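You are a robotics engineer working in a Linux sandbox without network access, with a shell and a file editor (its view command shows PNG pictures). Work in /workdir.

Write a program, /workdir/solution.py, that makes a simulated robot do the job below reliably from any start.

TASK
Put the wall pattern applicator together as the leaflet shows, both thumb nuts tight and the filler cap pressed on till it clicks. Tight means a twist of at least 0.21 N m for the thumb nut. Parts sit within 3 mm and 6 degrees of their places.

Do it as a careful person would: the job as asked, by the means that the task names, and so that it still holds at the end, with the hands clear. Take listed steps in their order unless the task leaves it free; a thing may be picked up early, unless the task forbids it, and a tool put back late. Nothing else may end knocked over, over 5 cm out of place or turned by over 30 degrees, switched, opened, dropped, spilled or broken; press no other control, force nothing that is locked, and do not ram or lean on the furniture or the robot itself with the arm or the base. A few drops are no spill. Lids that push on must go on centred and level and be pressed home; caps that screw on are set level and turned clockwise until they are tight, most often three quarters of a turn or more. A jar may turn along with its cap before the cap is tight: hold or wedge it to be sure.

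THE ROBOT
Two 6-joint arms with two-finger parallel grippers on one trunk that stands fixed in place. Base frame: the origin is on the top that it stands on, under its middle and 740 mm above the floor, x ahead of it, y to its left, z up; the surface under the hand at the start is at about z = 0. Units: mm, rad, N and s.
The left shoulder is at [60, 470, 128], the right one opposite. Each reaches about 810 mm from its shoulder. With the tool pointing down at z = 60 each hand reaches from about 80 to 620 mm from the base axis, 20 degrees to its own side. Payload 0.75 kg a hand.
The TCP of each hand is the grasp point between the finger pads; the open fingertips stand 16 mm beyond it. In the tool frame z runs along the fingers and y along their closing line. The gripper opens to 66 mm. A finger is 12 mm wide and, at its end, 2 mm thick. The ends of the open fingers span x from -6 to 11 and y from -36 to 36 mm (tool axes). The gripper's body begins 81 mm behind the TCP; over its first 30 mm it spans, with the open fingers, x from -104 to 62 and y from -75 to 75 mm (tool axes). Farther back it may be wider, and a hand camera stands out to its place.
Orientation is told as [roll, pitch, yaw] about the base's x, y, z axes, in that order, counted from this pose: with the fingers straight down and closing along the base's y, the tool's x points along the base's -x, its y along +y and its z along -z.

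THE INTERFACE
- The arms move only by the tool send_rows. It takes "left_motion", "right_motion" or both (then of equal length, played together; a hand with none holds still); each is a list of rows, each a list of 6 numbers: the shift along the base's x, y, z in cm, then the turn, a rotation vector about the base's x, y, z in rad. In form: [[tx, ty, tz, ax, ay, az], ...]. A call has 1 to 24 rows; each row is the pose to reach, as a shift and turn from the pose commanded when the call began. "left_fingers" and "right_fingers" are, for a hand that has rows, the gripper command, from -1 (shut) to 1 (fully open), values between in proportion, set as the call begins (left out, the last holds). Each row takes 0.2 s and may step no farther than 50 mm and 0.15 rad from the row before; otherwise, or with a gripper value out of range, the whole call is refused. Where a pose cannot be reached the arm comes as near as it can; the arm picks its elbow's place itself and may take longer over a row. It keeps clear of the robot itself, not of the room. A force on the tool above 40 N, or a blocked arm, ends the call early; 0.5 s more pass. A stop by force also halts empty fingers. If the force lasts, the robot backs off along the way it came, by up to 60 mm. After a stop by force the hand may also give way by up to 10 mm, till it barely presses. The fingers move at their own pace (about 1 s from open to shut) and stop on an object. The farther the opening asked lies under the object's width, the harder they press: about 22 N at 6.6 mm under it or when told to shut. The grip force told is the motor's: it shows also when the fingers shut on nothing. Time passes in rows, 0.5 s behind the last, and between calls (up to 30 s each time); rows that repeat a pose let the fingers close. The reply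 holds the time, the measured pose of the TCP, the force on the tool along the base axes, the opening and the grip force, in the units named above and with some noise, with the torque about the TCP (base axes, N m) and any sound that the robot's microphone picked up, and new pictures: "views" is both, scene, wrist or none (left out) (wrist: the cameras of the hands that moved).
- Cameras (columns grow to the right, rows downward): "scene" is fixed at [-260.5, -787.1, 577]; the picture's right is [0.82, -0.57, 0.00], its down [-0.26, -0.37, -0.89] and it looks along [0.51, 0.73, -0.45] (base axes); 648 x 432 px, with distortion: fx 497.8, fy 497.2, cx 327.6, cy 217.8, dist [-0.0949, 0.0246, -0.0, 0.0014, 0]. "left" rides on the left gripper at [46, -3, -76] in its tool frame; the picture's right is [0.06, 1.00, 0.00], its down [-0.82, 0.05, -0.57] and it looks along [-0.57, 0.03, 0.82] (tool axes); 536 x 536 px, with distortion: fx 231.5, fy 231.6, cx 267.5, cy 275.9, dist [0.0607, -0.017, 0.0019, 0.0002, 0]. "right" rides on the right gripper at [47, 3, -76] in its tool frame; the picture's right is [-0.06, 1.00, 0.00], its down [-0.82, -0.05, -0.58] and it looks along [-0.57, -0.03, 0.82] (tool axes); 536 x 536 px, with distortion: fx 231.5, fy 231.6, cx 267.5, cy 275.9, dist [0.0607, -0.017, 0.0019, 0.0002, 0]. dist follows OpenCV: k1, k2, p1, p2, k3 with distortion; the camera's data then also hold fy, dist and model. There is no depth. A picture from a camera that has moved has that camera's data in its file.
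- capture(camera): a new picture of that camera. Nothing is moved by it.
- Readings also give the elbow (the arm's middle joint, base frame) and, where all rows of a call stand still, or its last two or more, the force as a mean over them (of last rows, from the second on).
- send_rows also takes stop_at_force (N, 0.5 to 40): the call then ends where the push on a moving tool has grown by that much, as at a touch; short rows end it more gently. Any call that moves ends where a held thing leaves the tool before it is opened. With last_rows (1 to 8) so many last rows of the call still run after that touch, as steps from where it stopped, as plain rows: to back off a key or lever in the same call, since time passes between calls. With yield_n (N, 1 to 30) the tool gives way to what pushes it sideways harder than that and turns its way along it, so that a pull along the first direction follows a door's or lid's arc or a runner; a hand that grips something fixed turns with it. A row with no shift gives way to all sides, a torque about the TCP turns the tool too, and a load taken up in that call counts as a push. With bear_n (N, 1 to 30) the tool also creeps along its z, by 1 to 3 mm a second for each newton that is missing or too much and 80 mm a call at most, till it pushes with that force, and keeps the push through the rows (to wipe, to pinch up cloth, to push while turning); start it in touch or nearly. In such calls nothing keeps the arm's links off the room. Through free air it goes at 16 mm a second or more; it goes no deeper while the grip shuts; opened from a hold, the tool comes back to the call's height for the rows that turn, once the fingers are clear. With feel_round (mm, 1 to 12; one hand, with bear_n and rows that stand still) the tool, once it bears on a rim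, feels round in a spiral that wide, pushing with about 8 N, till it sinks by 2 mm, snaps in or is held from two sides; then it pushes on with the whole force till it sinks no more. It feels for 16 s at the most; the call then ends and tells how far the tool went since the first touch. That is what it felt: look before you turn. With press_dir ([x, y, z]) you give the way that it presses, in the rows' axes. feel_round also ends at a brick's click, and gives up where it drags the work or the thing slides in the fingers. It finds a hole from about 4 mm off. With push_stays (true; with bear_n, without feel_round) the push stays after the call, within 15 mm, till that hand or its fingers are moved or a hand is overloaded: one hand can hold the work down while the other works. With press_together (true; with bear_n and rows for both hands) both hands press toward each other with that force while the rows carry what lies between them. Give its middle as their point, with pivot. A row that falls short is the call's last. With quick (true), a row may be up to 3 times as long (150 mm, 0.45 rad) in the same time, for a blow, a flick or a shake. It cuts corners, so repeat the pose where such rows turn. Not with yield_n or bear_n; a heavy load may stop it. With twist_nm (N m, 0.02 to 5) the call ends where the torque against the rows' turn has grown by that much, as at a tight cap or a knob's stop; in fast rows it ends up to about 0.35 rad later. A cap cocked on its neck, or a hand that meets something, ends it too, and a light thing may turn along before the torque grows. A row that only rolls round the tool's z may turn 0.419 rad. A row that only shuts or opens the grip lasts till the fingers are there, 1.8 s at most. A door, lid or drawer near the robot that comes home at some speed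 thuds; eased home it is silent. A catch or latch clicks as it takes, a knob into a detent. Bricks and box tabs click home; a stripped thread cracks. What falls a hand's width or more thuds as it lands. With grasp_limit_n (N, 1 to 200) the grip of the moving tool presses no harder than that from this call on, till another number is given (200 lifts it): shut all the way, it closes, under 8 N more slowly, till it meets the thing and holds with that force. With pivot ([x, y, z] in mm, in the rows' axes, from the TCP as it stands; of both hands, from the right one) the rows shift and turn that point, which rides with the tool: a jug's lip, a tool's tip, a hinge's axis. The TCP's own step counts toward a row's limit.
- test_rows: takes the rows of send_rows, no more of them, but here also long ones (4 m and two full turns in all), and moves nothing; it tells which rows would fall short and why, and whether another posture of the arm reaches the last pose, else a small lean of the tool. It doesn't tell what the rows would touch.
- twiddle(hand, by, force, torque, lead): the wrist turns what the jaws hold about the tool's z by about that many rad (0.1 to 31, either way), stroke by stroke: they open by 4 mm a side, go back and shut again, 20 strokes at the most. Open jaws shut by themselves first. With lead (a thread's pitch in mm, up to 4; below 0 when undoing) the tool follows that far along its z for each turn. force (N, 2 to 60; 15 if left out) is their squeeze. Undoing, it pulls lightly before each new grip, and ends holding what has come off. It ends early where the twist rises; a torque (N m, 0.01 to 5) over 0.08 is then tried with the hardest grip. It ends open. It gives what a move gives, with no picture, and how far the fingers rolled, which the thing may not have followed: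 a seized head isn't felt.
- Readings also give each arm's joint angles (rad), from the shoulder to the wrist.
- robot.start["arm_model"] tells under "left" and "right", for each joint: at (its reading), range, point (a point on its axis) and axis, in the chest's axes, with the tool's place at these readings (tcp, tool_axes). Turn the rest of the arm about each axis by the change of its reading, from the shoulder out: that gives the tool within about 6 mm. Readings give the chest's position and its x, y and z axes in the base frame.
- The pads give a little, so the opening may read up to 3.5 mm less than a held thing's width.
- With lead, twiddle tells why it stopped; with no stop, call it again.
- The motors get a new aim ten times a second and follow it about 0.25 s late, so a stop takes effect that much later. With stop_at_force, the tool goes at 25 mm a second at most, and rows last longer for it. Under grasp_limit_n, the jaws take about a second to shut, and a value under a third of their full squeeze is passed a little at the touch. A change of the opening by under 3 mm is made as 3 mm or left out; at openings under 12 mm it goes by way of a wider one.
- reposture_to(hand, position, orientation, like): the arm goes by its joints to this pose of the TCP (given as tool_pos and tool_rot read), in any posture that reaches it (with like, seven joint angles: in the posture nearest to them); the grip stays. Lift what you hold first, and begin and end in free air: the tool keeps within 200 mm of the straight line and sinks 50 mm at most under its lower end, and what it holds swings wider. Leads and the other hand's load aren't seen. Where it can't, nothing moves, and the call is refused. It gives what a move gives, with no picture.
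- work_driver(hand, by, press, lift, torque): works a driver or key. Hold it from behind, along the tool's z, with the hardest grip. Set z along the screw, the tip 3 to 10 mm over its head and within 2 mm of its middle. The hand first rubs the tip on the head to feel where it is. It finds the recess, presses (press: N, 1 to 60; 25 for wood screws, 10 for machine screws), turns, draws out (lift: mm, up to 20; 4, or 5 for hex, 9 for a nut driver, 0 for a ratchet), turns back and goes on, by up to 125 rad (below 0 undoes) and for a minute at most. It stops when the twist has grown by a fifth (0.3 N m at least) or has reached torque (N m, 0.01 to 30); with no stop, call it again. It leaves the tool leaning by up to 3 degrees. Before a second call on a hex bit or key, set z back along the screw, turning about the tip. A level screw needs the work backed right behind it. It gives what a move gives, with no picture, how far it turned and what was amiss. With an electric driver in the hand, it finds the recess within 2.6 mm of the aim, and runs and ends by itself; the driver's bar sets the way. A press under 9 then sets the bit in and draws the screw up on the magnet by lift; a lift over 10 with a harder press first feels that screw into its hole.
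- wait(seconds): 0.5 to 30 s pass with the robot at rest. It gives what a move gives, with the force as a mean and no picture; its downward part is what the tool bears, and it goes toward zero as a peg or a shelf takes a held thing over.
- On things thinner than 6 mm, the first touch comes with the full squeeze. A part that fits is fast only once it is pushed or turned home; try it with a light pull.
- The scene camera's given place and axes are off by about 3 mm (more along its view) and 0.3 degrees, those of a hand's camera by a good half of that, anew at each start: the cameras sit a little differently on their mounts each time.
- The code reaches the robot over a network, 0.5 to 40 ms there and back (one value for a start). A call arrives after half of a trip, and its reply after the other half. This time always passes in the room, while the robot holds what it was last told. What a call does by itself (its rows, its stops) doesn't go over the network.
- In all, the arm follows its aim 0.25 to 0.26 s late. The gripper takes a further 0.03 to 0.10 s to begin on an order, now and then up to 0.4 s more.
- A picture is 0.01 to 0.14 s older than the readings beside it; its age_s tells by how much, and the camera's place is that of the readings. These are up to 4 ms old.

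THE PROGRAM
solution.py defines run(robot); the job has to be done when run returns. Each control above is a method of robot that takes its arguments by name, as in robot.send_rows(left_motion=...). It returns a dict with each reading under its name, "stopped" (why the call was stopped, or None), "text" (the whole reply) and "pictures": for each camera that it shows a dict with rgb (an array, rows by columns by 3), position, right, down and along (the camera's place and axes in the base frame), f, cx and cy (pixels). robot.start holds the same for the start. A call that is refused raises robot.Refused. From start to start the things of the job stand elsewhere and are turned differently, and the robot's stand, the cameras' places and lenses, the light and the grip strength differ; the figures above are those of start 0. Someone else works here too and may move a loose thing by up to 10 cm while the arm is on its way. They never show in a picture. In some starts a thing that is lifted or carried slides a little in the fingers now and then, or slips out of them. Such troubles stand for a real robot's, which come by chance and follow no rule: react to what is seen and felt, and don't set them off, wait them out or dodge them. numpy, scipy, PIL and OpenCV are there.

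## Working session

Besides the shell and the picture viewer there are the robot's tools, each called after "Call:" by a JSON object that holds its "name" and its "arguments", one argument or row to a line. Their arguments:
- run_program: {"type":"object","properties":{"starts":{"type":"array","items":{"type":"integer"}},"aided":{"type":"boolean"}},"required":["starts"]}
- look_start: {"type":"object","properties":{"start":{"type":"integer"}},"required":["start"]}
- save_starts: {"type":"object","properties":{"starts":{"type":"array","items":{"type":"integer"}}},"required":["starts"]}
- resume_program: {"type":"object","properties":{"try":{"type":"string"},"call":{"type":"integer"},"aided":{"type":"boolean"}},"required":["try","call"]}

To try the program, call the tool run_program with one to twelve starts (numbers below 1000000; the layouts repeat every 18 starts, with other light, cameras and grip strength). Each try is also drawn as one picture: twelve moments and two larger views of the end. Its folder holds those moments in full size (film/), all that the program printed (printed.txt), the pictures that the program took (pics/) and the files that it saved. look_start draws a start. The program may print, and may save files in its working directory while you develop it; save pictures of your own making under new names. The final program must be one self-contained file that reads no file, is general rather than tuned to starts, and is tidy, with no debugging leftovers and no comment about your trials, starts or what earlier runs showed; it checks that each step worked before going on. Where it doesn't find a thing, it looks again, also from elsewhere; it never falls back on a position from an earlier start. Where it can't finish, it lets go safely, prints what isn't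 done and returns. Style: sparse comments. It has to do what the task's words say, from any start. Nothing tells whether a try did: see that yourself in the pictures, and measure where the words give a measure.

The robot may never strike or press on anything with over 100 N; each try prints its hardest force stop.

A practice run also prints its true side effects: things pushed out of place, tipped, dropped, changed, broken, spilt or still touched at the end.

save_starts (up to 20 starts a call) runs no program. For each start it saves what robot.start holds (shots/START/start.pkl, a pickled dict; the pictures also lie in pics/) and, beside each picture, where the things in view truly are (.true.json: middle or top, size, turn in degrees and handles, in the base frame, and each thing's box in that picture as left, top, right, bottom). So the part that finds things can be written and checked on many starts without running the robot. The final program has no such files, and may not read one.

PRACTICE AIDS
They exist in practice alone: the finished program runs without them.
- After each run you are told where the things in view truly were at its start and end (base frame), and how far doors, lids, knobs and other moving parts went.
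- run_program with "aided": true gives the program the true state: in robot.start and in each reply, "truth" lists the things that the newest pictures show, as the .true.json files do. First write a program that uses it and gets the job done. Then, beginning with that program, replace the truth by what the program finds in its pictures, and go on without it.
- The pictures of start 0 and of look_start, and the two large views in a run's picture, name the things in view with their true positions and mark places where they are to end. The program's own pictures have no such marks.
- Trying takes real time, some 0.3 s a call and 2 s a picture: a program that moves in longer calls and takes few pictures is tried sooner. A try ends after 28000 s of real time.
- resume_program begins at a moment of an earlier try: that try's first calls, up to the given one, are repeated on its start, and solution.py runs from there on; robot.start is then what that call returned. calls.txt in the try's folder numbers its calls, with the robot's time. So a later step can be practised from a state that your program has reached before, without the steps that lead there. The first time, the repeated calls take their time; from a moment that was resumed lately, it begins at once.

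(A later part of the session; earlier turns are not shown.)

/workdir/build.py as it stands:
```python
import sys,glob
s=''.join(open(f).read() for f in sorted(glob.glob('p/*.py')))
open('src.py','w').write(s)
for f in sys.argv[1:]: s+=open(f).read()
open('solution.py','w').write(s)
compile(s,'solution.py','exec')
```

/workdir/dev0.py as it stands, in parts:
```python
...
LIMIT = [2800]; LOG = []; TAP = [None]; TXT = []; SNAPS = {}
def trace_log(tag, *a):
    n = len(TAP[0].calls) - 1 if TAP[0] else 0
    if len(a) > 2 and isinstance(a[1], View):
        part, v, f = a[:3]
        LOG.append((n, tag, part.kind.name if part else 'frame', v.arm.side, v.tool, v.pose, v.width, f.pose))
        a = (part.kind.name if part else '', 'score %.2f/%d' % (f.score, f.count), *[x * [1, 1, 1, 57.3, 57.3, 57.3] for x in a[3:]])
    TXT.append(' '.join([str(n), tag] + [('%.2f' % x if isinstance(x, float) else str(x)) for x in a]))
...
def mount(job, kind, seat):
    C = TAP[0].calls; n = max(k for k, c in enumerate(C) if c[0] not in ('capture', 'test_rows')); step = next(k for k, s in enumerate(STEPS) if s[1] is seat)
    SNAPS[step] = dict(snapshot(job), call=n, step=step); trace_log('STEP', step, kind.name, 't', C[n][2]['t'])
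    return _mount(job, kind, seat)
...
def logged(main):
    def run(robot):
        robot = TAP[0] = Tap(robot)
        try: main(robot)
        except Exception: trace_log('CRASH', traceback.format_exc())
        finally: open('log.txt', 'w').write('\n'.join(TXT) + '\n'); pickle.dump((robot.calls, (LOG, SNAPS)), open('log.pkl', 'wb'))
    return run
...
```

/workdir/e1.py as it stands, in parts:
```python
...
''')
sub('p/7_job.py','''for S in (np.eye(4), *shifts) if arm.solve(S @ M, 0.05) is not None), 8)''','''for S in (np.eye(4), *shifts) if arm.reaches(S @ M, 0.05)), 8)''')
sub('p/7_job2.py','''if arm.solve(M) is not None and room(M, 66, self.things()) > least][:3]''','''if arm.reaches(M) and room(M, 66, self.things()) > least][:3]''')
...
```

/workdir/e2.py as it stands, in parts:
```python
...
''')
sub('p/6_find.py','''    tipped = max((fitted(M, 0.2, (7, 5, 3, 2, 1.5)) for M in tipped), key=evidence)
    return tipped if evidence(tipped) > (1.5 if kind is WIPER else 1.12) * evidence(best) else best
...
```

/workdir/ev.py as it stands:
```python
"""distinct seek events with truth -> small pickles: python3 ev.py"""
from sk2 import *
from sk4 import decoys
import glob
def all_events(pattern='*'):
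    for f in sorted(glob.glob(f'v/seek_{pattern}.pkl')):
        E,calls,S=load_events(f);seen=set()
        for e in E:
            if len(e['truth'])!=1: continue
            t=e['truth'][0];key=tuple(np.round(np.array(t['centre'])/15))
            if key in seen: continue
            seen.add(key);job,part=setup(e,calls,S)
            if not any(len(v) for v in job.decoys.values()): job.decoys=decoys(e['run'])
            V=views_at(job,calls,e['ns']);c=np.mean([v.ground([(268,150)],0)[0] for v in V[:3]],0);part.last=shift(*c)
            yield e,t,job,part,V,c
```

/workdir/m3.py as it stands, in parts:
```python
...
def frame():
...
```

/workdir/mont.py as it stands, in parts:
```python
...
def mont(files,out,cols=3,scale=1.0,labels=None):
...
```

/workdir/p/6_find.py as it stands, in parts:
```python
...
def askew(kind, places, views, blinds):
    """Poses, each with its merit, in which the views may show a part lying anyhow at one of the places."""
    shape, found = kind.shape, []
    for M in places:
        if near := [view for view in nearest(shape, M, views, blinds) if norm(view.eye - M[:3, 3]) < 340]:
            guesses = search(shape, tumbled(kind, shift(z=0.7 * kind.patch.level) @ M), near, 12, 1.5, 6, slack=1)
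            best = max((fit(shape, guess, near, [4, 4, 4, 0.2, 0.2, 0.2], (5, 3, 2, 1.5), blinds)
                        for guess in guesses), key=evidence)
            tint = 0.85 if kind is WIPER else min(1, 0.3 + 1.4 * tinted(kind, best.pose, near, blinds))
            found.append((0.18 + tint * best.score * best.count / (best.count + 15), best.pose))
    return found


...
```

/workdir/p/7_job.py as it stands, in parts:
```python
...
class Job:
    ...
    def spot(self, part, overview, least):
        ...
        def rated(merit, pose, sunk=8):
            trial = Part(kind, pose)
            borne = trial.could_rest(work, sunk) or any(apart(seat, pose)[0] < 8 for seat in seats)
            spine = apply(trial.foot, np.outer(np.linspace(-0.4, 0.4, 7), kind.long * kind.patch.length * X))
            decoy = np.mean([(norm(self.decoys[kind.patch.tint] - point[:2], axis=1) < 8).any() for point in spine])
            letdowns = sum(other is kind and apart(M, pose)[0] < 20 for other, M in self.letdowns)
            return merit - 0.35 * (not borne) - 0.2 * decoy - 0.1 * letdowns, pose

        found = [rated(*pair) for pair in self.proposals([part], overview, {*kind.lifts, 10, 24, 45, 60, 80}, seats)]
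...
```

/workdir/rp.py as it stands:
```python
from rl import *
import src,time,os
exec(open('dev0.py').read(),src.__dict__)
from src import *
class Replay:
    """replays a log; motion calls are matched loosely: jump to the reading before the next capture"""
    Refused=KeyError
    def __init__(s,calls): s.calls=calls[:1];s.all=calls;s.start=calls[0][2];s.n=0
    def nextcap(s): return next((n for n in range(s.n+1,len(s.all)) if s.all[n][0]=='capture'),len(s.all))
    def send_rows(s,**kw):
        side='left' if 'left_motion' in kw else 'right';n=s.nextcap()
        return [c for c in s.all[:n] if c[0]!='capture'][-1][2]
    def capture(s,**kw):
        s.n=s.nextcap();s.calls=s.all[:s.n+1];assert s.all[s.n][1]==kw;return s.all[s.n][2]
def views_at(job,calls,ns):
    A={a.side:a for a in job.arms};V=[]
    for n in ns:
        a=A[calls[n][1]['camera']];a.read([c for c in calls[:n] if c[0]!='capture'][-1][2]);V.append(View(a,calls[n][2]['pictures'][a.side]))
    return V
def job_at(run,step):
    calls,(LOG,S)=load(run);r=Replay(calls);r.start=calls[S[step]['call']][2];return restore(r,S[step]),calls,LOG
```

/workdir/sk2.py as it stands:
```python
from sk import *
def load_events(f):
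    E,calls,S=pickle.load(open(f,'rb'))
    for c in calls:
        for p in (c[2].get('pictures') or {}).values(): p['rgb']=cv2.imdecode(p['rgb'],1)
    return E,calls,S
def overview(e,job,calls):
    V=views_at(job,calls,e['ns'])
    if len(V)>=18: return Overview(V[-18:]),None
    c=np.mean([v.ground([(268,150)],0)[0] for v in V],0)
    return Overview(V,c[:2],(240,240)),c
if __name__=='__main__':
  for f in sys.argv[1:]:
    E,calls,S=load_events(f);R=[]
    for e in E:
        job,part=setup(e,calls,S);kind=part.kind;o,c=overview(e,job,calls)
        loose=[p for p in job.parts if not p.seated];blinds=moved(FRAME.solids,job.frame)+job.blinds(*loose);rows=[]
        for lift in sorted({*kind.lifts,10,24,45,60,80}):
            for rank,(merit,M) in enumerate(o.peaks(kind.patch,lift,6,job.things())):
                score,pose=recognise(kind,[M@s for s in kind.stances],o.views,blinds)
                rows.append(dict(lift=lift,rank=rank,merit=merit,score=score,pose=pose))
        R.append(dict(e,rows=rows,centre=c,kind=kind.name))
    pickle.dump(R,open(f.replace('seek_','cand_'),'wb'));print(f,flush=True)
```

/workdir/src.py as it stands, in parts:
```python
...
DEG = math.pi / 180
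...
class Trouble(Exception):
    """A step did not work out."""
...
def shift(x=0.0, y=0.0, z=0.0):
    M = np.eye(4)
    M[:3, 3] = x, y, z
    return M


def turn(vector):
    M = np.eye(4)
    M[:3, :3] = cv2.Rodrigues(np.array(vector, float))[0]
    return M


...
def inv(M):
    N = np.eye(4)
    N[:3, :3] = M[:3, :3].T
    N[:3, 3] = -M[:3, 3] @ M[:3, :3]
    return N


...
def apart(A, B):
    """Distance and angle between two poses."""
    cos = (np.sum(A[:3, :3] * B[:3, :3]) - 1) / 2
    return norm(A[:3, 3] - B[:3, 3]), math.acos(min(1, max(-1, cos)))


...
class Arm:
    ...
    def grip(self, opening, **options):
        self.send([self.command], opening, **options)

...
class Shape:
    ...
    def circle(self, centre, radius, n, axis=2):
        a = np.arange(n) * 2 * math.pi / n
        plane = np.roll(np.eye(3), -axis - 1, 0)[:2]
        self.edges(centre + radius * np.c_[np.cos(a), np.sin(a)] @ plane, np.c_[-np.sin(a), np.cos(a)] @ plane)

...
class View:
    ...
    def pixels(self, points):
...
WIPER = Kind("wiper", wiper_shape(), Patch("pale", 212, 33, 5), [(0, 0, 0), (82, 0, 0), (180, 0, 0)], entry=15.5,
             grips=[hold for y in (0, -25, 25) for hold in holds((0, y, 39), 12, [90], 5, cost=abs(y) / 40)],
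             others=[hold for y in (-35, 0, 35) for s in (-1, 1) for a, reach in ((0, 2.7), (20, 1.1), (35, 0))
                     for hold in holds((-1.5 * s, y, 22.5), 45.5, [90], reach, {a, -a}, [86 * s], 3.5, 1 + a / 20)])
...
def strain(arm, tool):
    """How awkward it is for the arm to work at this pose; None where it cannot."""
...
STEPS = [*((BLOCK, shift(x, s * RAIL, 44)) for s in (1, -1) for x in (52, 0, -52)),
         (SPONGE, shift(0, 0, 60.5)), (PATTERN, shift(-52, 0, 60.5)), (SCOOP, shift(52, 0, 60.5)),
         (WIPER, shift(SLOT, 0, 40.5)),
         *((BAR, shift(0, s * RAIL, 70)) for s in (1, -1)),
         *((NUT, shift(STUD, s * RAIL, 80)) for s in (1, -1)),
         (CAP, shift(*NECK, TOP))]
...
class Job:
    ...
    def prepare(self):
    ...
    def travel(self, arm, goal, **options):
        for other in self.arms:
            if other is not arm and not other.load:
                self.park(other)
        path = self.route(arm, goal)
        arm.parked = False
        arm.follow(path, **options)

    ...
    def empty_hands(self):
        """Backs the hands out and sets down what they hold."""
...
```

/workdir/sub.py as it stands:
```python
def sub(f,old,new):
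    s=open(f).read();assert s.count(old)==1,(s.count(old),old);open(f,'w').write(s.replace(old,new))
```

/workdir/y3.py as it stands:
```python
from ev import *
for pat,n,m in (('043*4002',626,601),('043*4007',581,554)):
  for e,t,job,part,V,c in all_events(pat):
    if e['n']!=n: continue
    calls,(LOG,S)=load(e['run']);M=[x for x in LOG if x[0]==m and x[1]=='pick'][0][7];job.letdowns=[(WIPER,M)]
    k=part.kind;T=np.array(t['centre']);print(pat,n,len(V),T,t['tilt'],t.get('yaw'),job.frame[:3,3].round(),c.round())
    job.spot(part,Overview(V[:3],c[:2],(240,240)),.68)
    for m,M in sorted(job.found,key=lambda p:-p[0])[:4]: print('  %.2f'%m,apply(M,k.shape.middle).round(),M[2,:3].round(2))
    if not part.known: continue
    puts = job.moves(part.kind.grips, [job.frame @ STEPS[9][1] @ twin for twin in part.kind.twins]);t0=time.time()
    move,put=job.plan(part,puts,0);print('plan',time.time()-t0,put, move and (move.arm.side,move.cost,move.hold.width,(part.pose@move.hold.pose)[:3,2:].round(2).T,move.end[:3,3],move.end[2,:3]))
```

```bash
cd /workdir; cat > ed.py <<'E'
from sub import sub
sub('p/7_job.py','''            return merit - 0.35 * (not borne) - 0.2 * decoy - 0.1 * letdowns, pose
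''','''            far = 0 if part.last is None else np.clip(apart(part.last, pose)[0] / 500 - 0.5, 0, 1)
            return merit - 0.35 * (not borne) - 0.2 * decoy - 0.1 * letdowns - 0.25 * far, pose
''')
sub('p/6_find.py','tint = 0.85 if kind is WIPER','tint = 1 if kind is WIPER')
E
python3 ed.py; python3 build.py dev0.py dev1.py; OMP_NUM_THREADS=1 python3 y3.py 2>&1 | tail -50
```

```text
043*4002 626 3 [ 412. -114.   18.] 127 -169.0 [262.  27.   0.] [ 377. -101.    0.]
  0.78 [ 409. -117.   19.] [ 0.78  0.   -0.63]
  0.67 [ 435. -107.   -1.] [ 0.97  0.01 -0.26]
  0.65 [ 409. -116.   15.] [ 0.82 -0.04 -0.56]
  0.64 [ 409. -116.   15.] [ 0.83 -0.04 -0.56]
plan 1.5674018859863281 None ('right', np.float64(0.7500249889096019), np.float64(39.619389107659245), array([[   0.  ,    0.  ,   -1.  ],
       [ 442.37, -112.42,   16.84]]), array([ 164.93, -231.22,   37.4 ]), array([ 0.78,  0.  , -0.63]))
043*4007 581 3 [431.  -6.  19.] 131 -159.0 [264. 131.   0.] [403.  12.   0.]
  0.67 [430.  -5.  17.] [ 0.71 -0.01 -0.7 ]
  0.53 [430. 208.  64.] [ 0.62 -0.02 -0.78]
  0.29 [200.  40.  85.] [ 0.99 -0.    0.14]
  0.24 [521. 175.  94.] [-0.85  0.28  0.46]
```

```bash
cd /workdir; cat > dev8.py <<'E'

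# test harness: lets go of the wiper beside the frame a few times, so that the recovery gets practised
LIMIT[0] = 1500
_insert = Job.insert
LEFT = [3]
def insert(job, arm, seat):
    rng = np.random.default_rng(int(abs(job.frame[0, 3]) * 1000) + LEFT[0])
    if not LEFT[0]: return _insert(job, arm, seat)
    LEFT[0] -= 1
    for _ in range(200):
        pose = job.frame @ shift(rng.uniform(40, 170), rng.uniform(-185, -135), rng.uniform(75, 110)) @ turn((90 + 180 * rng.integers(2) + rng.normal(0, 18)) * DEG * Z)
        if strain(arm, pose @ inv(arm.held)) is not None: break
    else: return _insert(job, arm, seat)
    job.travel(arm, pose @ inv(arm.held))
    part, arm.load = arm.load, None
    trace_log('DROP', part.kind.name, part.middle)
    arm.grip(40); part.known = False
    raise Trouble('dropped for the test')
Job.insert = insert
def main(robot):
    job = Job(robot); job.prepare()
    try: job.mount(*STEPS[9])
    except Trouble as e: print('FAILED', e); trace_log('FAILED', e); job.empty_hands()
run = logged(main)
E
python3 build.py dev0.py dev8.py
```

```text
(no output)
```

Call:
{"name": "run_program", "arguments": {
  "starts": [4010,4011,4012,4013,4014,4015,4016,4017],
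  "aided": true
}}

```text
start 4010: the program ran to its end; ended at 1522 s after 517 calls; force stops 0; side effects: none; picture: runs/044_start4010/film.png
truly, at the start (base frame, mm): bearing block middle [130.0, -15.0, 13.0], turned 92.0 degrees; bearing block middle [179.0, -215.0, 13.0], turned 106.0 degrees; bearing block middle [182.0, -116.0, 13.0], turned 71.0 degrees; bearing block middle [235.0, -371.0, 13.0], turned -179.0 degrees; bearing block middle [319.0, -158.0, 13.0], turned -175.0 degrees; bearing block middle [196.0, -318.0, 13.0], turned 169.0 degrees; pattern roller middle [350.0, 375.0, 40.0], turned -90.0 degrees; sponge roller middle [440.0, 375.0, 40.0], turned -90.0 degrees; scoop roller middle [260.0, 375.0, 40.0], turned -90.0 degrees; keeper bar middle [373.0, -377.0, 9.0], turned 175.0 degrees; keeper bar middle [607.0, -205.0, 5.0], turned 171.0 degrees; paint wiper middle [461.0, -210.0, 28.0], turned -90.0 degrees; thumb nut middle [86.0, -188.0, 8.0], turned 72.0 degrees; thumb nut middle [285.0, -111.0, 8.0], turned 0.0 degrees; filler cap middle [313.0, -217.0, 8.0], turned -106.0 degrees; applicator frame middle [387.0, 80.0, 48.0], turned -90.0 degrees
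truly, at the end (base frame, mm): bearing block middle [130.0, -15.0, 13.0], turned 92.0 degrees; bearing block middle [179.0, -215.0, 13.0], turned 106.0 degrees; bearing block middle [182.0, -116.0, 13.0], turned 71.0 degrees; bearing block middle [235.0, -371.0, 13.0], turned -179.0 degrees; bearing block middle [196.0, -318.0, 13.0], turned 169.0 degrees; pattern roller middle [350.0, 375.0, 40.0], turned -90.0 degrees; sponge roller middle [440.0, 375.0, 40.0], turned -90.0 degrees; scoop roller middle [260.0, 375.0, 40.0], turned -90.0 degrees; keeper bar middle [373.0, -377.0, 9.0], turned 175.0 degrees; keeper bar middle [607.0, -205.0, 5.0], turned 171.0 degrees; paint wiper middle [360.0, -77.0, 5.0], turned -180.0 degrees; thumb nut middle [86.0, -188.0, 8.0], turned 72.0 degrees; thumb nut middle [284.0, -114.0, 8.0], turned 0.0 degrees; filler cap middle [313.0, -217.0, 8.0], turned -106.0 degrees; concealed hinge middle [283.0, -493.0, 26.0], turned -90.0 degrees; hinge damper middle [400.0, -540.0, 11.0], turned -90.0 degrees
Trying the wiper again: dropped for the test
Trying the wiper again: there is no way to hold it
Trying the wiper again: there is no way to hold it
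Trying the wiper again: there is no way to hold it
Trying the wiper again: there is no way to hold it
Trying the wiper again: there is no way to hold it
Trying the wiper again: there is no way to hold it
Trying the wiper again: there is no way to hold it
Trying the wiper again: there is no way to hold it
Trying the wiper again: there is no way to hold it
Trying the wiper again: there is no way to hold it
Trying the wiper again: there is no way to hold it
Trying the wiper again: there is no way to hold it
Trying the wiper again: there is no way to hold it

start 4011: the program ran to its end; ended at 1500 s after 678 calls; force stops 0; side effects: none; picture: runs/044_start4011/film.png
truly, at the start (base frame, mm): bearing block middle [554.0, -106.0, 13.0], turned -49.0 degrees; bearing block middle [142.0, 112.0, 13.0], turned 179.0 degrees; bearing block middle [391.0, -207.0, 13.0], turned 109.0 degrees; bearing block middle [378.0, -453.0, 13.0], turned -135.0 degrees; bearing block middle [328.0, -90.0, 13.0], turned -56.0 degrees; bearing block middle [454.0, -68.0, 13.0], turned 44.0 degrees; pattern roller middle [350.0, 375.0, 40.0], turned -90.0 degrees; sponge roller middle [440.0, 375.0, 40.0], turned -90.0 degrees; scoop roller middle [260.0, 375.0, 40.0], turned -90.0 degrees; keeper bar middle [381.0, -395.0, 5.0], turned 78.0 degrees; keeper bar middle [143.0, -325.0, 5.0], turned -134.0 degrees; paint wiper middle [461.0, -210.0, 28.0], turned -90.0 degrees; thumb nut middle [105.0, 12.0, 8.0], turned 90.0 degrees; thumb nut middle [260.0, -83.0, 8.0], turned -172.0 degrees; filler cap middle [383.0, -151.0, 8.0], turned -28.0 degrees; applicator frame middle [387.0, 80.0, 48.0], turned -90.0 degrees
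truly, at the end (base frame, mm): bearing block middle [554.0, -106.0, 13.0], turned -49.0 degrees; bearing block middle [142.0, 112.0, 13.0], turned 179.0 degrees; bearing block middle [391.0, -207.0, 13.0], turned 109.0 degrees; bearing block middle [378.0, -453.0, 13.0], turned -135.0 degrees; bearing block middle [217.0, -231.0, 13.0], turned -168.0 degrees; bearing block middle [456.0, -67.0, 13.0], turned 31.0 degrees; pattern roller middle [350.0, 375.0, 40.0], turned -90.0 degrees; sponge roller middle [440.0, 375.0, 40.0], turned -90.0 degrees; scoop roller middle [260.0, 375.0, 40.0], turned -90.0 degrees; keeper bar middle [381.0, -395.0, 5.0], turned 78.0 degrees; keeper bar middle [143.0, -325.0, 5.0], turned -134.0 degrees; paint wiper middle [361.0, -79.0, 19.0], turned -5.0 degrees; thumb nut middle [105.0, 12.0, 8.0], turned 90.0 degrees; thumb nut middle [260.0, -84.0, 8.0], turned -171.0 degrees; filler cap middle [383.0, -151.0, 8.0], turned -28.0 degrees; applicator frame middle [387.0, 80.0, 48.0], turned -90.0 degrees
Trying the wiper again: dropped for the test
Trying the wiper again: dropped for the test
Trying the wiper again: it is nowhere to be seen
Trying the wiper again: it is nowhere to be seen
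Trying the wiper again: it is nowhere to be seen
Trying the wiper again: it is nowhere to be seen
Trying the wiper again: it is nowhere to be seen
Trying the wiper again: it is nowhere to be seen
Trying the wiper again: it is nowhere to be seen
Trying the wiper again: it is nowhere to be seen
Trying the wiper again: it is nowhere to be seen
Trying the wiper again: it is not where it was

start 4012: the program ran to its end; ended at 1505 s after 616 calls; force stops 0; side effects: none; picture: runs/044_start4012/film.png
truly, at the start (base frame, mm): bearing block middle [299.0, 8.0, 13.0], turned 150.0 degrees; bearing block middle [168.0, 60.0, 13.0], turned -117.0 degrees; bearing block middle [157.0, 229.0, 13.0], turned 78.0 degrees; bearing block middle [413.0, 2.0, 13.0], turned -68.0 degrees; bearing block middle [593.0, -30.0, 13.0], turned -84.0 degrees; bearing block middle [29.0, -75.0, 13.0], turned 68.0 degrees; pattern roller middle [351.0, 475.0, 40.0], turned -90.0 degrees; sponge roller middle [441.0, 475.0, 40.0], turned -90.0 degrees; scoop roller middle [261.0, 475.0, 40.0], turned -90.0 degrees; keeper bar middle [311.0, -165.0, 13.0], turned 94.0 degrees; keeper bar middle [308.0, -237.0, 13.0], turned -87.0 degrees; paint wiper middle [225.0, -301.0, 5.0], turned 180.0 degrees; thumb nut middle [363.0, -82.0, 8.0], turned 166.0 degrees; thumb nut middle [177.0, 6.0, 8.0], turned -46.0 degrees; filler cap middle [681.0, 34.0, 8.0], turned 28.0 degrees; applicator frame middle [387.0, 180.0, 48.0], turned -90.0 degrees
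truly, at the end (base frame, mm): bearing block middle [299.0, 8.0, 13.0], turned 150.0 degrees; bearing block middle [168.0, 60.0, 13.0], turned -117.0 degrees; bearing block middle [157.0, 229.0, 13.0], turned 78.0 degrees; bearing block middle [433.0, 8.0, 13.0], turned -27.0 degrees; bearing block middle [593.0, -30.0, 13.0], turned -84.0 degrees; bearing block middle [29.0, -75.0, 13.0], turned 68.0 degrees; pattern roller middle [351.0, 475.0, 40.0], turned -90.0 degrees; sponge roller middle [441.0, 475.0, 40.0], turned -90.0 degrees; scoop roller middle [261.0, 475.0, 40.0], turned -90.0 degrees; keeper bar middle [311.0, -165.0, 13.0], turned 94.0 degrees; keeper bar middle [308.0, -237.0, 13.0], turned -87.0 degrees; paint wiper middle [421.0, 25.0, 23.0], turned -172.0 degrees; thumb nut middle [362.0, -83.0, 8.0], turned 169.0 degrees; thumb nut middle [177.0, 6.0, 8.0], turned -46.0 degrees; filler cap middle [681.0, 34.0, 8.0], turned 28.0 degrees; concealed hinge middle [282.0, -487.0, 26.0], turned -90.0 degrees
Trying the wiper again: dropped for the test
Trying the wiper again: it is nowhere to be seen
Trying the wiper again: it is not where it was
Trying the wiper again: it is not where it was
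Trying the wiper again: dropped for the test
Trying the wiper again: it is nowhere to be seen
Trying the wiper again: it is nowhere to be seen
Trying the wiper again: it is not where it was
Trying the wiper again: it is nowhere to be seen
Trying the wiper again: it is nowhere to be seen
Trying the wiper again: it is nowhere to be seen
Trying the wiper again: it is not where it was

start 4013: the program ran to its end; ended at 699 s after 325 calls; force stops 0; side effects: none; picture: runs/044_start4013/film.png
truly, at the start (base frame, mm): bearing block middle [184.0, -193.0, 13.0], turned -128.0 degrees; bearing block middle [522.0, -329.0, 13.0], turned -152.0 degrees; bearing block middle [341.0, -231.0, 13.0], turned 67.0 degrees; bearing block middle [551.0, -271.0, 13.0], turned 150.0 degrees; bearing block middle [148.0, -70.0, 13.0], turned 20.0 degrees; bearing block middle [324.0, -492.0, 13.0], turned 148.0 degrees; pattern roller middle [350.0, 275.0, 40.0], turned -90.0 degrees; sponge roller middle [440.0, 275.0, 40.0], turned -90.0 degrees; scoop roller middle [260.0, 275.0, 40.0], turned -90.0 degrees; keeper bar middle [110.0, -269.0, 5.0], turned 26.0 degrees; keeper bar middle [280.0, -363.0, 12.0], turned -73.0 degrees; paint wiper middle [461.0, -310.0, 28.0], turned -90.0 degrees; thumb nut middle [604.0, -245.0, 8.0], turned 30.0 degrees; thumb nut middle [618.0, -175.0, 8.0], turned 65.0 degrees; filler cap middle [158.0, -141.0, 8.0], turned 146.0 degrees; applicator frame middle [387.0, -20.0, 48.0], turned -90.0 degrees
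truly, at the end (base frame, mm): bearing block middle [184.0, -193.0, 13.0], turned -128.0 degrees; bearing block middle [522.0, -329.0, 13.0], turned -152.0 degrees; bearing block middle [341.0, -231.0, 13.0], turned 67.0 degrees; bearing block middle [551.0, -271.0, 13.0], turned 150.0 degrees; bearing block middle [148.0, -70.0, 13.0], turned 20.0 degrees; bearing block middle [324.0, -492.0, 13.0], turned 148.0 degrees; pattern roller middle [350.0, 275.0, 40.0], turned -90.0 degrees; sponge roller middle [440.0, 275.0, 40.0], turned -90.0 degrees; scoop roller middle [260.0, 275.0, 40.0], turned -90.0 degrees; keeper bar middle [110.0, -269.0, 5.0], turned 26.0 degrees; keeper bar middle [280.0, -363.0, 12.0], turned -73.0 degrees; paint wiper middle [401.0, -20.0, 63.0], turned -90.0 degrees; thumb nut middle [604.0, -245.0, 8.0], turned 30.0 degrees; thumb nut middle [618.0, -175.0, 8.0], turned 65.0 degrees; filler cap middle [158.0, -141.0, 8.0], turned 146.0 degrees; applicator frame middle [387.0, -20.0, 48.0], turned -90.0 degrees
Trying the wiper again: dropped for the test
Trying the wiper again: it is not where it was
Trying the wiper again: dropped for the test

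start 4014: the program ran to its end; ended at 1518 s after 627 calls; force stops 0; side effects: none; picture: runs/044_start4014/film.png
truly, at the start (base frame, mm): bearing block middle [219.0, -263.0, 13.0], turned 48.0 degrees; bearing block middle [549.0, -219.0, 13.0], turned -92.0 degrees; bearing block middle [115.0, -191.0, 13.0], turned -117.0 degrees; bearing block middle [62.0, -175.0, 13.0], turned -22.0 degrees; bearing block middle [322.0, -322.0, 13.0], turned -143.0 degrees; bearing block middle [384.0, -96.0, 13.0], turned -116.0 degrees; pattern roller middle [350.0, 375.0, 40.0], turned -90.0 degrees; sponge roller middle [440.0, 375.0, 40.0], turned -90.0 degrees; scoop roller middle [260.0, 375.0, 40.0], turned -90.0 degrees; keeper bar middle [436.0, -403.0, 5.0], turned 70.0 degrees; keeper bar middle [299.0, -157.0, 5.0], turned -165.0 degrees; paint wiper middle [461.0, -210.0, 28.0], turned -90.0 degrees; thumb nut middle [610.0, -179.0, 8.0], turned 58.0 degrees; thumb nut middle [135.0, 62.0, 8.0], turned 88.0 degrees; filler cap middle [584.0, -38.0, 8.0], turned -50.0 degrees; applicator frame middle [387.0, 80.0, 48.0], turned -90.0 degrees
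truly, at the end (base frame, mm): bearing block middle [219.0, -263.0, 13.0], turned 48.0 degrees; bearing block middle [549.0, -219.0, 13.0], turned -92.0 degrees; bearing block middle [115.0, -191.0, 13.0], turned -117.0 degrees; bearing block middle [62.0, -175.0, 13.0], turned -22.0 degrees; bearing block middle [322.0, -322.0, 13.0], turned -143.0 degrees; bearing block middle [385.0, -102.0, 13.0], turned -106.0 degrees; pattern roller middle [350.0, 375.0, 40.0], turned -90.0 degrees; sponge roller middle [440.0, 375.0, 40.0], turned -90.0 degrees; scoop roller middle [260.0, 375.0, 40.0], turned -90.0 degrees; keeper bar middle [436.0, -403.0, 5.0], turned 70.0 degrees; keeper bar middle [299.0, -157.0, 5.0], turned -165.0 degrees; paint wiper middle [371.0, -71.0, 15.0], turned 178.0 degrees; thumb nut middle [610.0, -179.0, 8.0], turned 58.0 degrees; thumb nut middle [135.0, 62.0, 8.0], turned 88.0 degrees; filler cap middle [584.0, -38.0, 8.0], turned -50.0 degrees; applicator frame middle [387.0, 80.0, 48.0], turned -90.0 degrees
Trying the wiper again: dropped for the test
Trying the wiper again: it is nowhere to be seen
Trying the wiper again: it is nowhere to be seen
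Trying the wiper again: it is nowhere to be seen
Trying the wiper again: it is nowhere to be seen
Trying the wiper again: it is nowhere to be seen
Trying the wiper again: it is nowhere to be seen
Trying the wiper again: it is nowhere to be seen
Trying the wiper again: it is nowhere to be seen
Trying the wiper again: it is nowhere to be seen
Trying the wiper again: it is nowhere to be seen
Trying the wiper again: it is nowhere to be seen

start 4015: the program ran to its end; ended at 265 s after 132 calls; force stops 0; side effects: none; picture: runs/044_start4015/film.png
truly, at the start (base frame, mm): bearing block middle [313.0, -227.0, 13.0], turned -23.0 degrees; bearing block middle [357.0, -192.0, 13.0], turned -46.0 degrees; bearing block middle [397.0, -317.0, 13.0], turned 131.0 degrees; bearing block middle [161.0, -12.0, 13.0], turned -98.0 degrees; bearing block middle [196.0, -125.0, 13.0], turned -136.0 degrees; bearing block middle [414.0, -453.0, 13.0], turned -17.0 degrees; pattern roller middle [350.0, 325.0, 40.0], turned -90.0 degrees; sponge roller middle [440.0, 325.0, 40.0], turned -90.0 degrees; scoop roller middle [260.0, 325.0, 40.0], turned -90.0 degrees; keeper bar middle [136.0, -228.0, 5.0], turned 97.0 degrees; keeper bar middle [205.0, -402.0, 5.0], turned -110.0 degrees; paint wiper middle [563.0, -280.0, 5.0], turned -135.0 degrees; thumb nut middle [181.0, -322.0, 8.0], turned -124.0 degrees; filler cap middle [151.0, -76.0, 8.0], turned -43.0 degrees; applicator frame middle [387.0, 30.0, 48.0], turned -90.0 degrees; concealed hinge middle [283.0, -543.0, 26.0], turned -90.0 degrees
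truly, at the end (base frame, mm): bearing block middle [313.0, -227.0, 13.0], turned -23.0 degrees; bearing block middle [357.0, -192.0, 13.0], turned -46.0 degrees; bearing block middle [397.0, -317.0, 13.0], turned 131.0 degrees; bearing block middle [161.0, -12.0, 13.0], turned -98.0 degrees; bearing block middle [196.0, -125.0, 13.0], turned -136.0 degrees; bearing block middle [414.0, -453.0, 13.0], turned -17.0 degrees; pattern roller middle [350.0, 325.0, 40.0], turned -90.0 degrees; sponge roller middle [440.0, 325.0, 40.0], turned -90.0 degrees; scoop roller middle [260.0, 325.0, 40.0], turned -90.0 degrees; keeper bar middle [136.0, -228.0, 5.0], turned 97.0 degrees; keeper bar middle [205.0, -402.0, 5.0], turned -110.0 degrees; paint wiper middle [402.0, 29.0, 63.0], turned -90.0 degrees; thumb nut middle [181.0, -322.0, 8.0], turned -124.0 degrees; thumb nut middle [519.0, -135.0, 8.0], turned 17.0 degrees; filler cap middle [151.0, -76.0, 8.0], turned -43.0 degrees; applicator frame middle [387.0, 30.0, 48.0], turned -90.0 degrees

start 4016: the program ran to its end; ended at 641 s after 290 calls; force stops 0; side effects: none; picture: runs/044_start4016/film.png
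truly, at the start (base frame, mm): bearing block middle [410.0, -193.0, 13.0], turned -118.0 degrees; bearing block middle [159.0, 9.0, 13.0], turned 16.0 degrees; bearing block middle [127.0, -95.0, 13.0], turned 21.0 degrees; bearing block middle [147.0, -199.0, 13.0], turned -17.0 degrees; bearing block middle [207.0, -182.0, 13.0], turned -113.0 degrees; bearing block middle [294.0, -358.0, 13.0], turned 128.0 degrees; pattern roller middle [350.0, 275.0, 40.0], turned -90.0 degrees; sponge roller middle [440.0, 275.0, 40.0], turned -90.0 degrees; scoop roller middle [260.0, 275.0, 40.0], turned -90.0 degrees; keeper bar middle [177.0, -285.0, 5.0], turned 95.0 degrees; keeper bar middle [384.0, -491.0, 5.0], turned 80.0 degrees; paint wiper middle [461.0, -310.0, 28.0], turned -90.0 degrees; thumb nut middle [374.0, -306.0, 8.0], turned 30.0 degrees; thumb nut middle [400.0, -249.0, 8.0], turned 137.0 degrees; filler cap middle [520.0, -392.0, 8.0], turned 30.0 degrees; applicator frame middle [387.0, -20.0, 48.0], turned -90.0 degrees
truly, at the end (base frame, mm): bearing block middle [452.0, -168.0, 13.0], turned -165.0 degrees; bearing block middle [159.0, 9.0, 13.0], turned 16.0 degrees; bearing block middle [127.0, -95.0, 13.0], turned 21.0 degrees; bearing block middle [147.0, -199.0, 13.0], turned -17.0 degrees; bearing block middle [207.0, -182.0, 13.0], turned -113.0 degrees; bearing block middle [294.0, -358.0, 13.0], turned 128.0 degrees; pattern roller middle [350.0, 275.0, 40.0], turned -90.0 degrees; sponge roller middle [440.0, 275.0, 40.0], turned -90.0 degrees; scoop roller middle [260.0, 275.0, 40.0], turned -90.0 degrees; keeper bar middle [177.0, -285.0, 5.0], turned 95.0 degrees; keeper bar middle [384.0, -491.0, 5.0], turned 80.0 degrees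; paint wiper middle [402.0, -20.0, 63.0], turned -90.0 degrees; thumb nut middle [374.0, -306.0, 8.0], turned 30.0 degrees; thumb nut middle [400.0, -249.0, 8.0], turned 137.0 degrees; filler cap middle [520.0, -392.0, 8.0], turned 30.0 degrees; applicator frame middle [388.0, -20.0, 48.0], turned -90.0 degrees
Trying the wiper again: dropped for the test
Trying the wiper again: dropped for the test

start 4017: the program ran to its end; ended at 414 s after 192 calls; force stops 0; side effects: none; picture: runs/044_start4017/film.png
truly, at the start (base frame, mm): bearing block middle [357.0, -98.0, 13.0], turned 49.0 degrees; bearing block middle [136.0, -375.0, 13.0], turned -124.0 degrees; bearing block middle [361.0, -305.0, 13.0], turned 160.0 degrees; bearing block middle [23.0, -191.0, 13.0], turned 79.0 degrees; bearing block middle [151.0, -208.0, 13.0], turned -150.0 degrees; bearing block middle [329.0, -153.0, 13.0], turned 160.0 degrees; pattern roller middle [301.0, 375.0, 40.0], turned -90.0 degrees; sponge roller middle [391.0, 375.0, 40.0], turned -90.0 degrees; scoop roller middle [211.0, 375.0, 40.0], turned -90.0 degrees; keeper bar middle [253.0, -294.0, 13.0], turned -86.0 degrees; keeper bar middle [261.0, -142.0, 5.0], turned -154.0 degrees; paint wiper middle [519.0, -100.0, 5.0], turned -86.0 degrees; thumb nut middle [341.0, -210.0, 8.0], turned 22.0 degrees; thumb nut middle [29.0, -107.0, 8.0], turned -104.0 degrees; filler cap middle [100.0, -321.0, 8.0], turned -66.0 degrees; applicator frame middle [337.0, 80.0, 48.0], turned -90.0 degrees
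truly, at the end (base frame, mm): bearing block middle [302.0, -85.0, 7.0], turned 152.0 degrees; bearing block middle [136.0, -375.0, 13.0], turned -124.0 degrees; bearing block middle [361.0, -305.0, 13.0], turned 160.0 degrees; bearing block middle [23.0, -191.0, 13.0], turned 79.0 degrees; bearing block middle [151.0, -208.0, 13.0], turned -150.0 degrees; bearing block middle [326.0, -154.0, 13.0], turned 152.0 degrees; pattern roller middle [301.0, 375.0, 40.0], turned -90.0 degrees; sponge roller middle [391.0, 375.0, 40.0], turned -90.0 degrees; scoop roller middle [211.0, 375.0, 40.0], turned -90.0 degrees; keeper bar middle [253.0, -294.0, 13.0], turned -86.0 degrees; keeper bar middle [260.0, -143.0, 5.0], turned -153.0 degrees; paint wiper middle [350.0, 79.0, 63.0], turned 90.0 degrees; thumb nut middle [340.0, -210.0, 8.0], turned 23.0 degrees; thumb nut middle [29.0, -107.0, 8.0], turned -104.0 degrees; filler cap middle [100.0, -321.0, 8.0], turned -66.0 degrees; applicator frame middle [337.0, 79.0, 48.0], turned -90.0 degrees
Trying the wiper again: dropped for the test
```

```bash
cd /workdir; for s in 4010 4011 4012 4013 4014 4016 4017; do echo == $s; grep -E "DROP|TROUBLE|found wiper [01]| last |gripped| down | put |plan" runs/044_start$s/log.txt | awk '/DROP/{f=1} f' | cut -c1-150 | sed 's/  */ /g' | head -$([ $s = 4013 -o $s = 4016 -o $s = 4012 ] && echo 24 || echo 9); done
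```

```text
== 4010
88 DROP wiper [364.04 -72.06 107.28]
89 TROUBLE wiper dropped for the test
98 found wiper 0.92 [361.48 -78.63 4.57] [0.99 0. 0.14] paint wiper [360.0, -77.0, 5.0] yaw -180.0 tilt 81
98 plan wiper True right [-0. 0. -1.]
102 last [0.94 0.8 ] [0.12 0.07 0.31] [360.22 -56.55 1.28] paint wiper [360.0, -77.0, 5.0] yaw -180.0 tilt 81
102 TROUBLE wiper there is no way to hold it
114 found wiper 0.82 [361.49 -78.96 4.72] [0.99 0. 0.14] paint wiper [360.0, -77.0, 5.0] yaw -180.0 tilt 81
114 plan wiper True left [-0.42 0. -0.91]
121 last [0.82 0.76] [-0.01 0.06 -0.01] [363.56 -55.45 1.47] paint wiper [360.0, -77.0, 5.0] yaw -180.0 tilt 81
== 4011
89 DROP wiper [460.37 -64.78 119.42]
90 TROUBLE wiper dropped for the test
99 found wiper 0.91 [439.92 -94.17 23.58] [ 0.98 -0.21 0.03] paint wiper [435.0, -94.0, 24.0] yaw 177.0 tilt 90
99 plan wiper False right [-0.21 0.04 -0.98] 1.75 [ 220. -100. 190.] [0.71 0. 0.71]
104 last [0.72 0.79] [ 0.22 -0.06 -0.57] [441.75 -71. 22.2 ] paint wiper [435.0, -94.0, 24.0] yaw 177.0 tilt 90
104 plan wiper False right [-0.22 0.04 -0.98] 1.30 [ 220. -100. 190.] [0.71 0. 0.71]
113 down -4.77 1.40 57.00
115 gripped 43.40 0.00 [ 0.93 -1.22 4.56 0. 0. -0.01] [ 0.3 1. -0.1]
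131 down -0.40 1.11 44.00
== 4012
106 DROP wiper [437.15 45.87 126.52]
107 TROUBLE wiper dropped for the test
157 TROUBLE wiper it is nowhere to be seen
166 found wiper 0.68 [458.35 -87.44 14.37] [-0.7 -0.14 -0.7 ] None
166 plan wiper False left [-0.42 -0. -0.91] 1.78 [ 116. -162.19 49.11] [-0.7 -0.14 -0.7 ]
171 last [0.23 0.2 ] [ 0.02 -0.22 -0.08] [486.52 -66.19 20.86] None
171 TROUBLE wiper it is not where it was
223 found wiper 0.76 [444.35 -64.92 20.81] [0.63 0.29 0.72] paint wiper [440.0, -68.0, 23.0] yaw -39.0 tilt 74
223 plan wiper False right [-0. 0. -1.] 0.75 [ 114.88 -115.16 35.36] [0.63 0.29 0.72]
228 last [0.36 0.12] [-0.2 -0.28 -0.07] [459.43 -59.76 15.61] None
228 TROUBLE wiper it is not where it was
280 found wiper 0.53 [443.27 -65.59 23.33] [0.94 0.16 0.32] paint wiper [440.0, -68.0, 23.0] yaw -39.0 tilt 74
280 plan wiper False right [ 0.18 0.25 -0.95] 2.88 [ 300. -100. 190.] [0.71 0. 0.71]
285 last [0.77 0.9 ] [ 0.1 -0.03 -0.27] [431.79 -83.49 14.8 ] paint wiper [440.0, -68.0, 23.0] yaw -39.0 tilt 74
285 plan wiper False right [-0.16 0.24 -0.96] 2.65 [220. 100. 190.] [0.71 0. 0.71]
289 last [0.67 0.78] [ 0.07 -0.09 -0.17] [431.6 -84.04 15.08] paint wiper [440.0, -68.0, 23.0] yaw -39.0 tilt 74
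289 plan wiper False right [-0.17 0.23 -0.96] 2.26 [220. 100. 190.] [0.71 0. 0.71]
301 down -1.37 20.67 63.70
303 gripped 44.60 0.00 [-0.77 -2.44 1.54 0. -0.01 -0.01] [-0.4 1.6 -0.2]
316 down 1.11 1.01 44.00
317 gripped 11.60 0.00 [ 0.11 0.48 -1.14 -0. 0. -0.01] [-0.1 1.5 1.4]
324 DROP wiper [426.29 26.82 113.76]
325 TROUBLE wiper dropped for the test
375 TROUBLE wiper it is nowhere to be seen
== 4013
87 DROP wiper [ 465.06 -202.95 117.78]
88 TROUBLE wiper dropped for the test
97 found wiper 0.90 [ 464.15 -184.16 17.86] [-0.84 -0. -0.54] paint wiper [471.0, -177.0, 16.0] yaw -170.0 tilt 119
97 plan wiper False right [-0. 0. -1.] 1.95 [103.55 90.56 33.55] [-0.84 -0. -0.54]
102 last [0.76 0.7 ] [ 0.26 -0.07 0.06] [ 466.32 -202.88 28.94] paint wiper [471.0, -177.0, 16.0] yaw -170.0 tilt 119
102 plan wiper False right [-0. 0. -1.] 1.96 [103.45 90.53 33.41] [-0.85 -0.01 -0.53]
114 down -0.14 18.30 58.40
116 gripped 10.00 0.00 [ 0.46 -0.06 -0.46 -0. -0. -0. ] [-0.9 -1.2 -0.2]
126 put -0.68 [0.5 1. 7.6]
129 plan wiper False left [-0. 0. -1.] 0.00 [ 60.93 180.08 33.41] [-0.85 -0.01 -0.53]
135 last [0.69 0.71] [-0.01 -0.03 -0.01] [124.55 103.37 43.73] paint wiper [127.0, 104.0, 23.0] yaw 123.0 tilt 180
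135 plan wiper False left [-0. 0. -1.] 0.28 [ 92.35 184.44 47.81] [-0.39 -0. -0.92]
144 down 2.55 19.30 28.40
146 gripped 11.20 0.00 [-1.17 -0.38 -2.55 0. -0.01 -0.01] [-0.3 -0.7 -1.1]
155 put 1.61 [-4.2 3.7 14.7]
158 plan wiper False left [-0. 0. -1.] 0.28 [ 65.98 188.12 39.61] [-0.72 -0. -0.69]
162 last [0.47 0.19] [-0.45 0.1 0.18] [122.33 169.12 -5.07] paint wiper [100.0, 181.0, 22.0] yaw 63.0 tilt 148
162 TROUBLE wiper it is not where it was
173 found wiper 0.78 [ 72.69 195.71 9.54] [0.95 0.04 0.31] paint wiper [76.0, 194.0, 5.0] yaw 63.0 tilt 81
173 plan wiper False left [ 0.29 0.24 -0.92] 2.76 [220. 0. 190.] [0.71 0. 0.71]
176 last [0.63] [-0.01 0.09 -0.1 ] [ 54.62 205.29 1.78] paint wiper [76.0, 194.0, 5.0] yaw 63.0 tilt 81
176 plan wiper False left [ 0. -0.08 -1. ] 2.94 [300. 0. 190.] [0.71 0. 0.71]
181 last [0.87 0.66] [ 0.15 0.55 -1.05] [ 54.5 205.68 0.22] paint wiper [76.0, 194.0, 5.0] yaw 63.0 tilt 81
181 plan wiper False left [-0.02 -0.08 -1. ] 2.57 [300. 0. 190.] [0.71 0. 0.71]
== 4014
88 DROP wiper [367.52 -81.78 132.77]
89 TROUBLE wiper dropped for the test
138 TROUBLE wiper it is nowhere to be seen
188 TROUBLE wiper it is nowhere to be seen
238 TROUBLE wiper it is nowhere to be seen
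285 TROUBLE wiper it is nowhere to be seen
332 TROUBLE wiper it is nowhere to be seen
382 TROUBLE wiper it is nowhere to be seen
432 TROUBLE wiper it is nowhere to be seen
== 4016
87 DROP wiper [ 469.65 -211.78 99.49]
88 TROUBLE wiper dropped for the test
137 found wiper 0.65 [ 486.27 -229.09 4.62] [0.99 0. 0.14] paint wiper [485.0, -223.0, 23.0] yaw -165.0 tilt 84
137 plan wiper False right [-0. -0. -1.] 2.32 [159.3 68.87 5.83] [0.99 0. 0.14]
141 last [0.79 0.78] [ 0.14 0.02 -0.02] [ 478.97 -208.09 18.08] paint wiper [485.0, -223.0, 23.0] yaw -165.0 tilt 84
141 plan wiper False right [-0.21 -0.04 -0.98] 2.39 [220. 0. 190.] [0.71 0. 0.71]
145 last [0.76 0.76] [-0.01 0.13 -0.04] [ 483.47 -207.19 15.28] paint wiper [485.0, -223.0, 23.0] yaw -165.0 tilt 84
145 plan wiper False right [-0. -0. -1.] 2.32 [159.53 69.16 20.36] [0.98 0.14 0.12]
149 last [0.76 0.88] [0.31 0.66 0.3 ] [ 479.55 -207.21 17.65] paint wiper [485.0, -223.0, 23.0] yaw -165.0 tilt 84
160 down -4.22 1.10 62.10
162 gripped 43.20 0.00 [ 0.69 -0.82 5.81 0. -0.01 0. ] [ 3.3 1.6 -0.6]
173 put 7.72 [1.1 1.2 0.3]
176 plan wiper False left [ 0.14 -0.05 -0.99] 1.61 [300. 0. 190.] [0.71 0. 0.71]
184 last [0.86 0.61] [-0.13 -0.13 0.56] [162.43 83.32 -0.06] paint wiper [139.0, 95.0, 5.0] yaw 60.0 tilt 81
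184 plan wiper False left [-0.02 -0.15 -0.99] 1.43 [300. 0. 190.] [0.71 0. 0.71]
188 last [0.89 0.74] [ 0.1 -0.58 -0.87] [161.98 82.83 1.62] paint wiper [139.0, 95.0, 5.0] yaw 60.0 tilt 81
188 plan wiper False left [-0.02 -0.08 -1. ] 1.25 [300. 0. 190.] [0.71 0. 0.71]
196 down 4.68 21.39 61.00
198 gripped 44.00 0.00 [-0.18 -1.11 -5.02 -0. -0.01 -0. ] [ 0.6 -1.5 0.1]
214 down -0.73 1.19 44.00
215 gripped 11.30 0.00 [-2.33 -3.65 0.45 -0.01 0. 0.01] [-1.7 0.1 1. ]
221 DROP wiper [ 408.79 -198.7 121.75]
222 TROUBLE wiper dropped for the test
234 found wiper 0.83 [ 381.5 -190.6 18.78] [ 0.99 -0.15 -0.06] paint wiper [380.0, -187.0, 17.0] yaw 0.0 tilt 92
== 4017
116 DROP wiper [334.11 -65.02 128.01]
117 TROUBLE wiper dropped for the test
128 found wiper 0.84 [ 340.76 -128.2 37.43] [-0.98 -0.21 -0. ] paint wiper [344.0, -131.0, 37.0] yaw -73.0 tilt 93
128 plan wiper False right [ 0.14 -0.07 -0.99] 2.66 [ 300. -100. 190.] [-0.71 0. 0.71]
132 last [0.83 0.95] [-0.02 0.05 -0.37] [ 363.35 -121. 36.86] paint wiper [344.0, -131.0, 37.0] yaw -73.0 tilt 93
132 plan wiper False right [ 0.13 -0.07 -0.99] 2.19 [ 300. -100. 190.] [-0.71 0. 0.71]
141 down -6.56 1.10 61.90
143 gripped 43.40 0.00 [-1.52 0.31 6.49 -0. -0. 0.01] [0. 0. 0.6]
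163 down 0.43 1.28 43.90
```

```bash
cd /workdir; python3 sk.py 'runs/044_start*' 2>&1 | tail -9
```

```text
Traceback (most recent call last):
  File "/workdir/sk.py", line 31, in <module>
    E,calls,S=events(run)
              ~~~~~~^^^^^
  File "/workdir/sk.py", line 7, in events
    first=S[0]['call'];out=[];step=0;prev=first;last=None
          ~^^^
KeyError: 0
```

```bash
cd /workdir; sed -i "s/first=S\[0\]\['call'\];out=\[\];step=0/first=S[min(S)]['call'];out=[];step=min(S)/" sk.py; python3 sk.py 'runs/044_start*' 2>&1 | tail -9; cat > y4.py <<'E'
from ev import *
ims=[];lab=[]
for e,t,job,part,V,c in all_events('044*'):
    print(e['run'],e['n'],e['ns'][:3],t['centre'],t['tilt'],t['yaw'])
    if (e['run'][-4:],t['tilt']) and len(V)>=18 and len(ims)<12:
        for v in V[:3]:
            im=v.rgb[:,:,::-1].copy();cv2.circle(im,tuple(v.pixels(np.array(t['centre'],float)).astype(int)),4,(0,0,255),1);ims.append(im[:430]);lab.append(e['run'][-4:]+' %d'%e['n'])
mont([cv2.resize(i,(480,385)) for i in ims],'v/a.png',3,labels=lab)
E
python3 y4.py 2>&1 | tail -20
```

```text
044_start4010 13 13
044_start4011 11 11
044_start4012 11 11
044_start4013 3 3
044_start4014 11 11
044_start4015 0 0
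044_start4016 2 2
044_start4017 1 1
044_start4010 98 [93, 95, 98] [360.0, -77.0, 5.0] 81 -180.0
044_start4011 99 [94, 96, 99] [435.0, -94.0, 24.0] 90 177.0
044_start4011 193 [146, 149, 153] [361.0, -79.0, 19.0] 130 -5.0
044_start4012 157 [112, 114, 117] [440.0, -68.0, 23.0] 74 -39.0
044_start4012 375 [330, 332, 335] [421.0, 25.0, 23.0] 0 -172.0
044_start4013 97 [92, 94, 97] [471.0, -177.0, 16.0] 119 -170.0
044_start4013 173 [166, 169, 173] [76.0, 194.0, 5.0] 81 63.0
044_start4013 265 [218, 221, 225] [374.0, -185.0, 16.0] 89 -19.0
044_start4014 138 [93, 95, 98] [371.0, -71.0, 15.0] 50 178.0
044_start4016 137 [92, 94, 97] [485.0, -223.0, 23.0] 84 -165.0
044_start4016 234 [227, 230, 234] [380.0, -187.0, 17.0] 92 0.0
044_start4017 128 [123, 125, 128] [344.0, -131.0, 37.0] 93 -73.0
```

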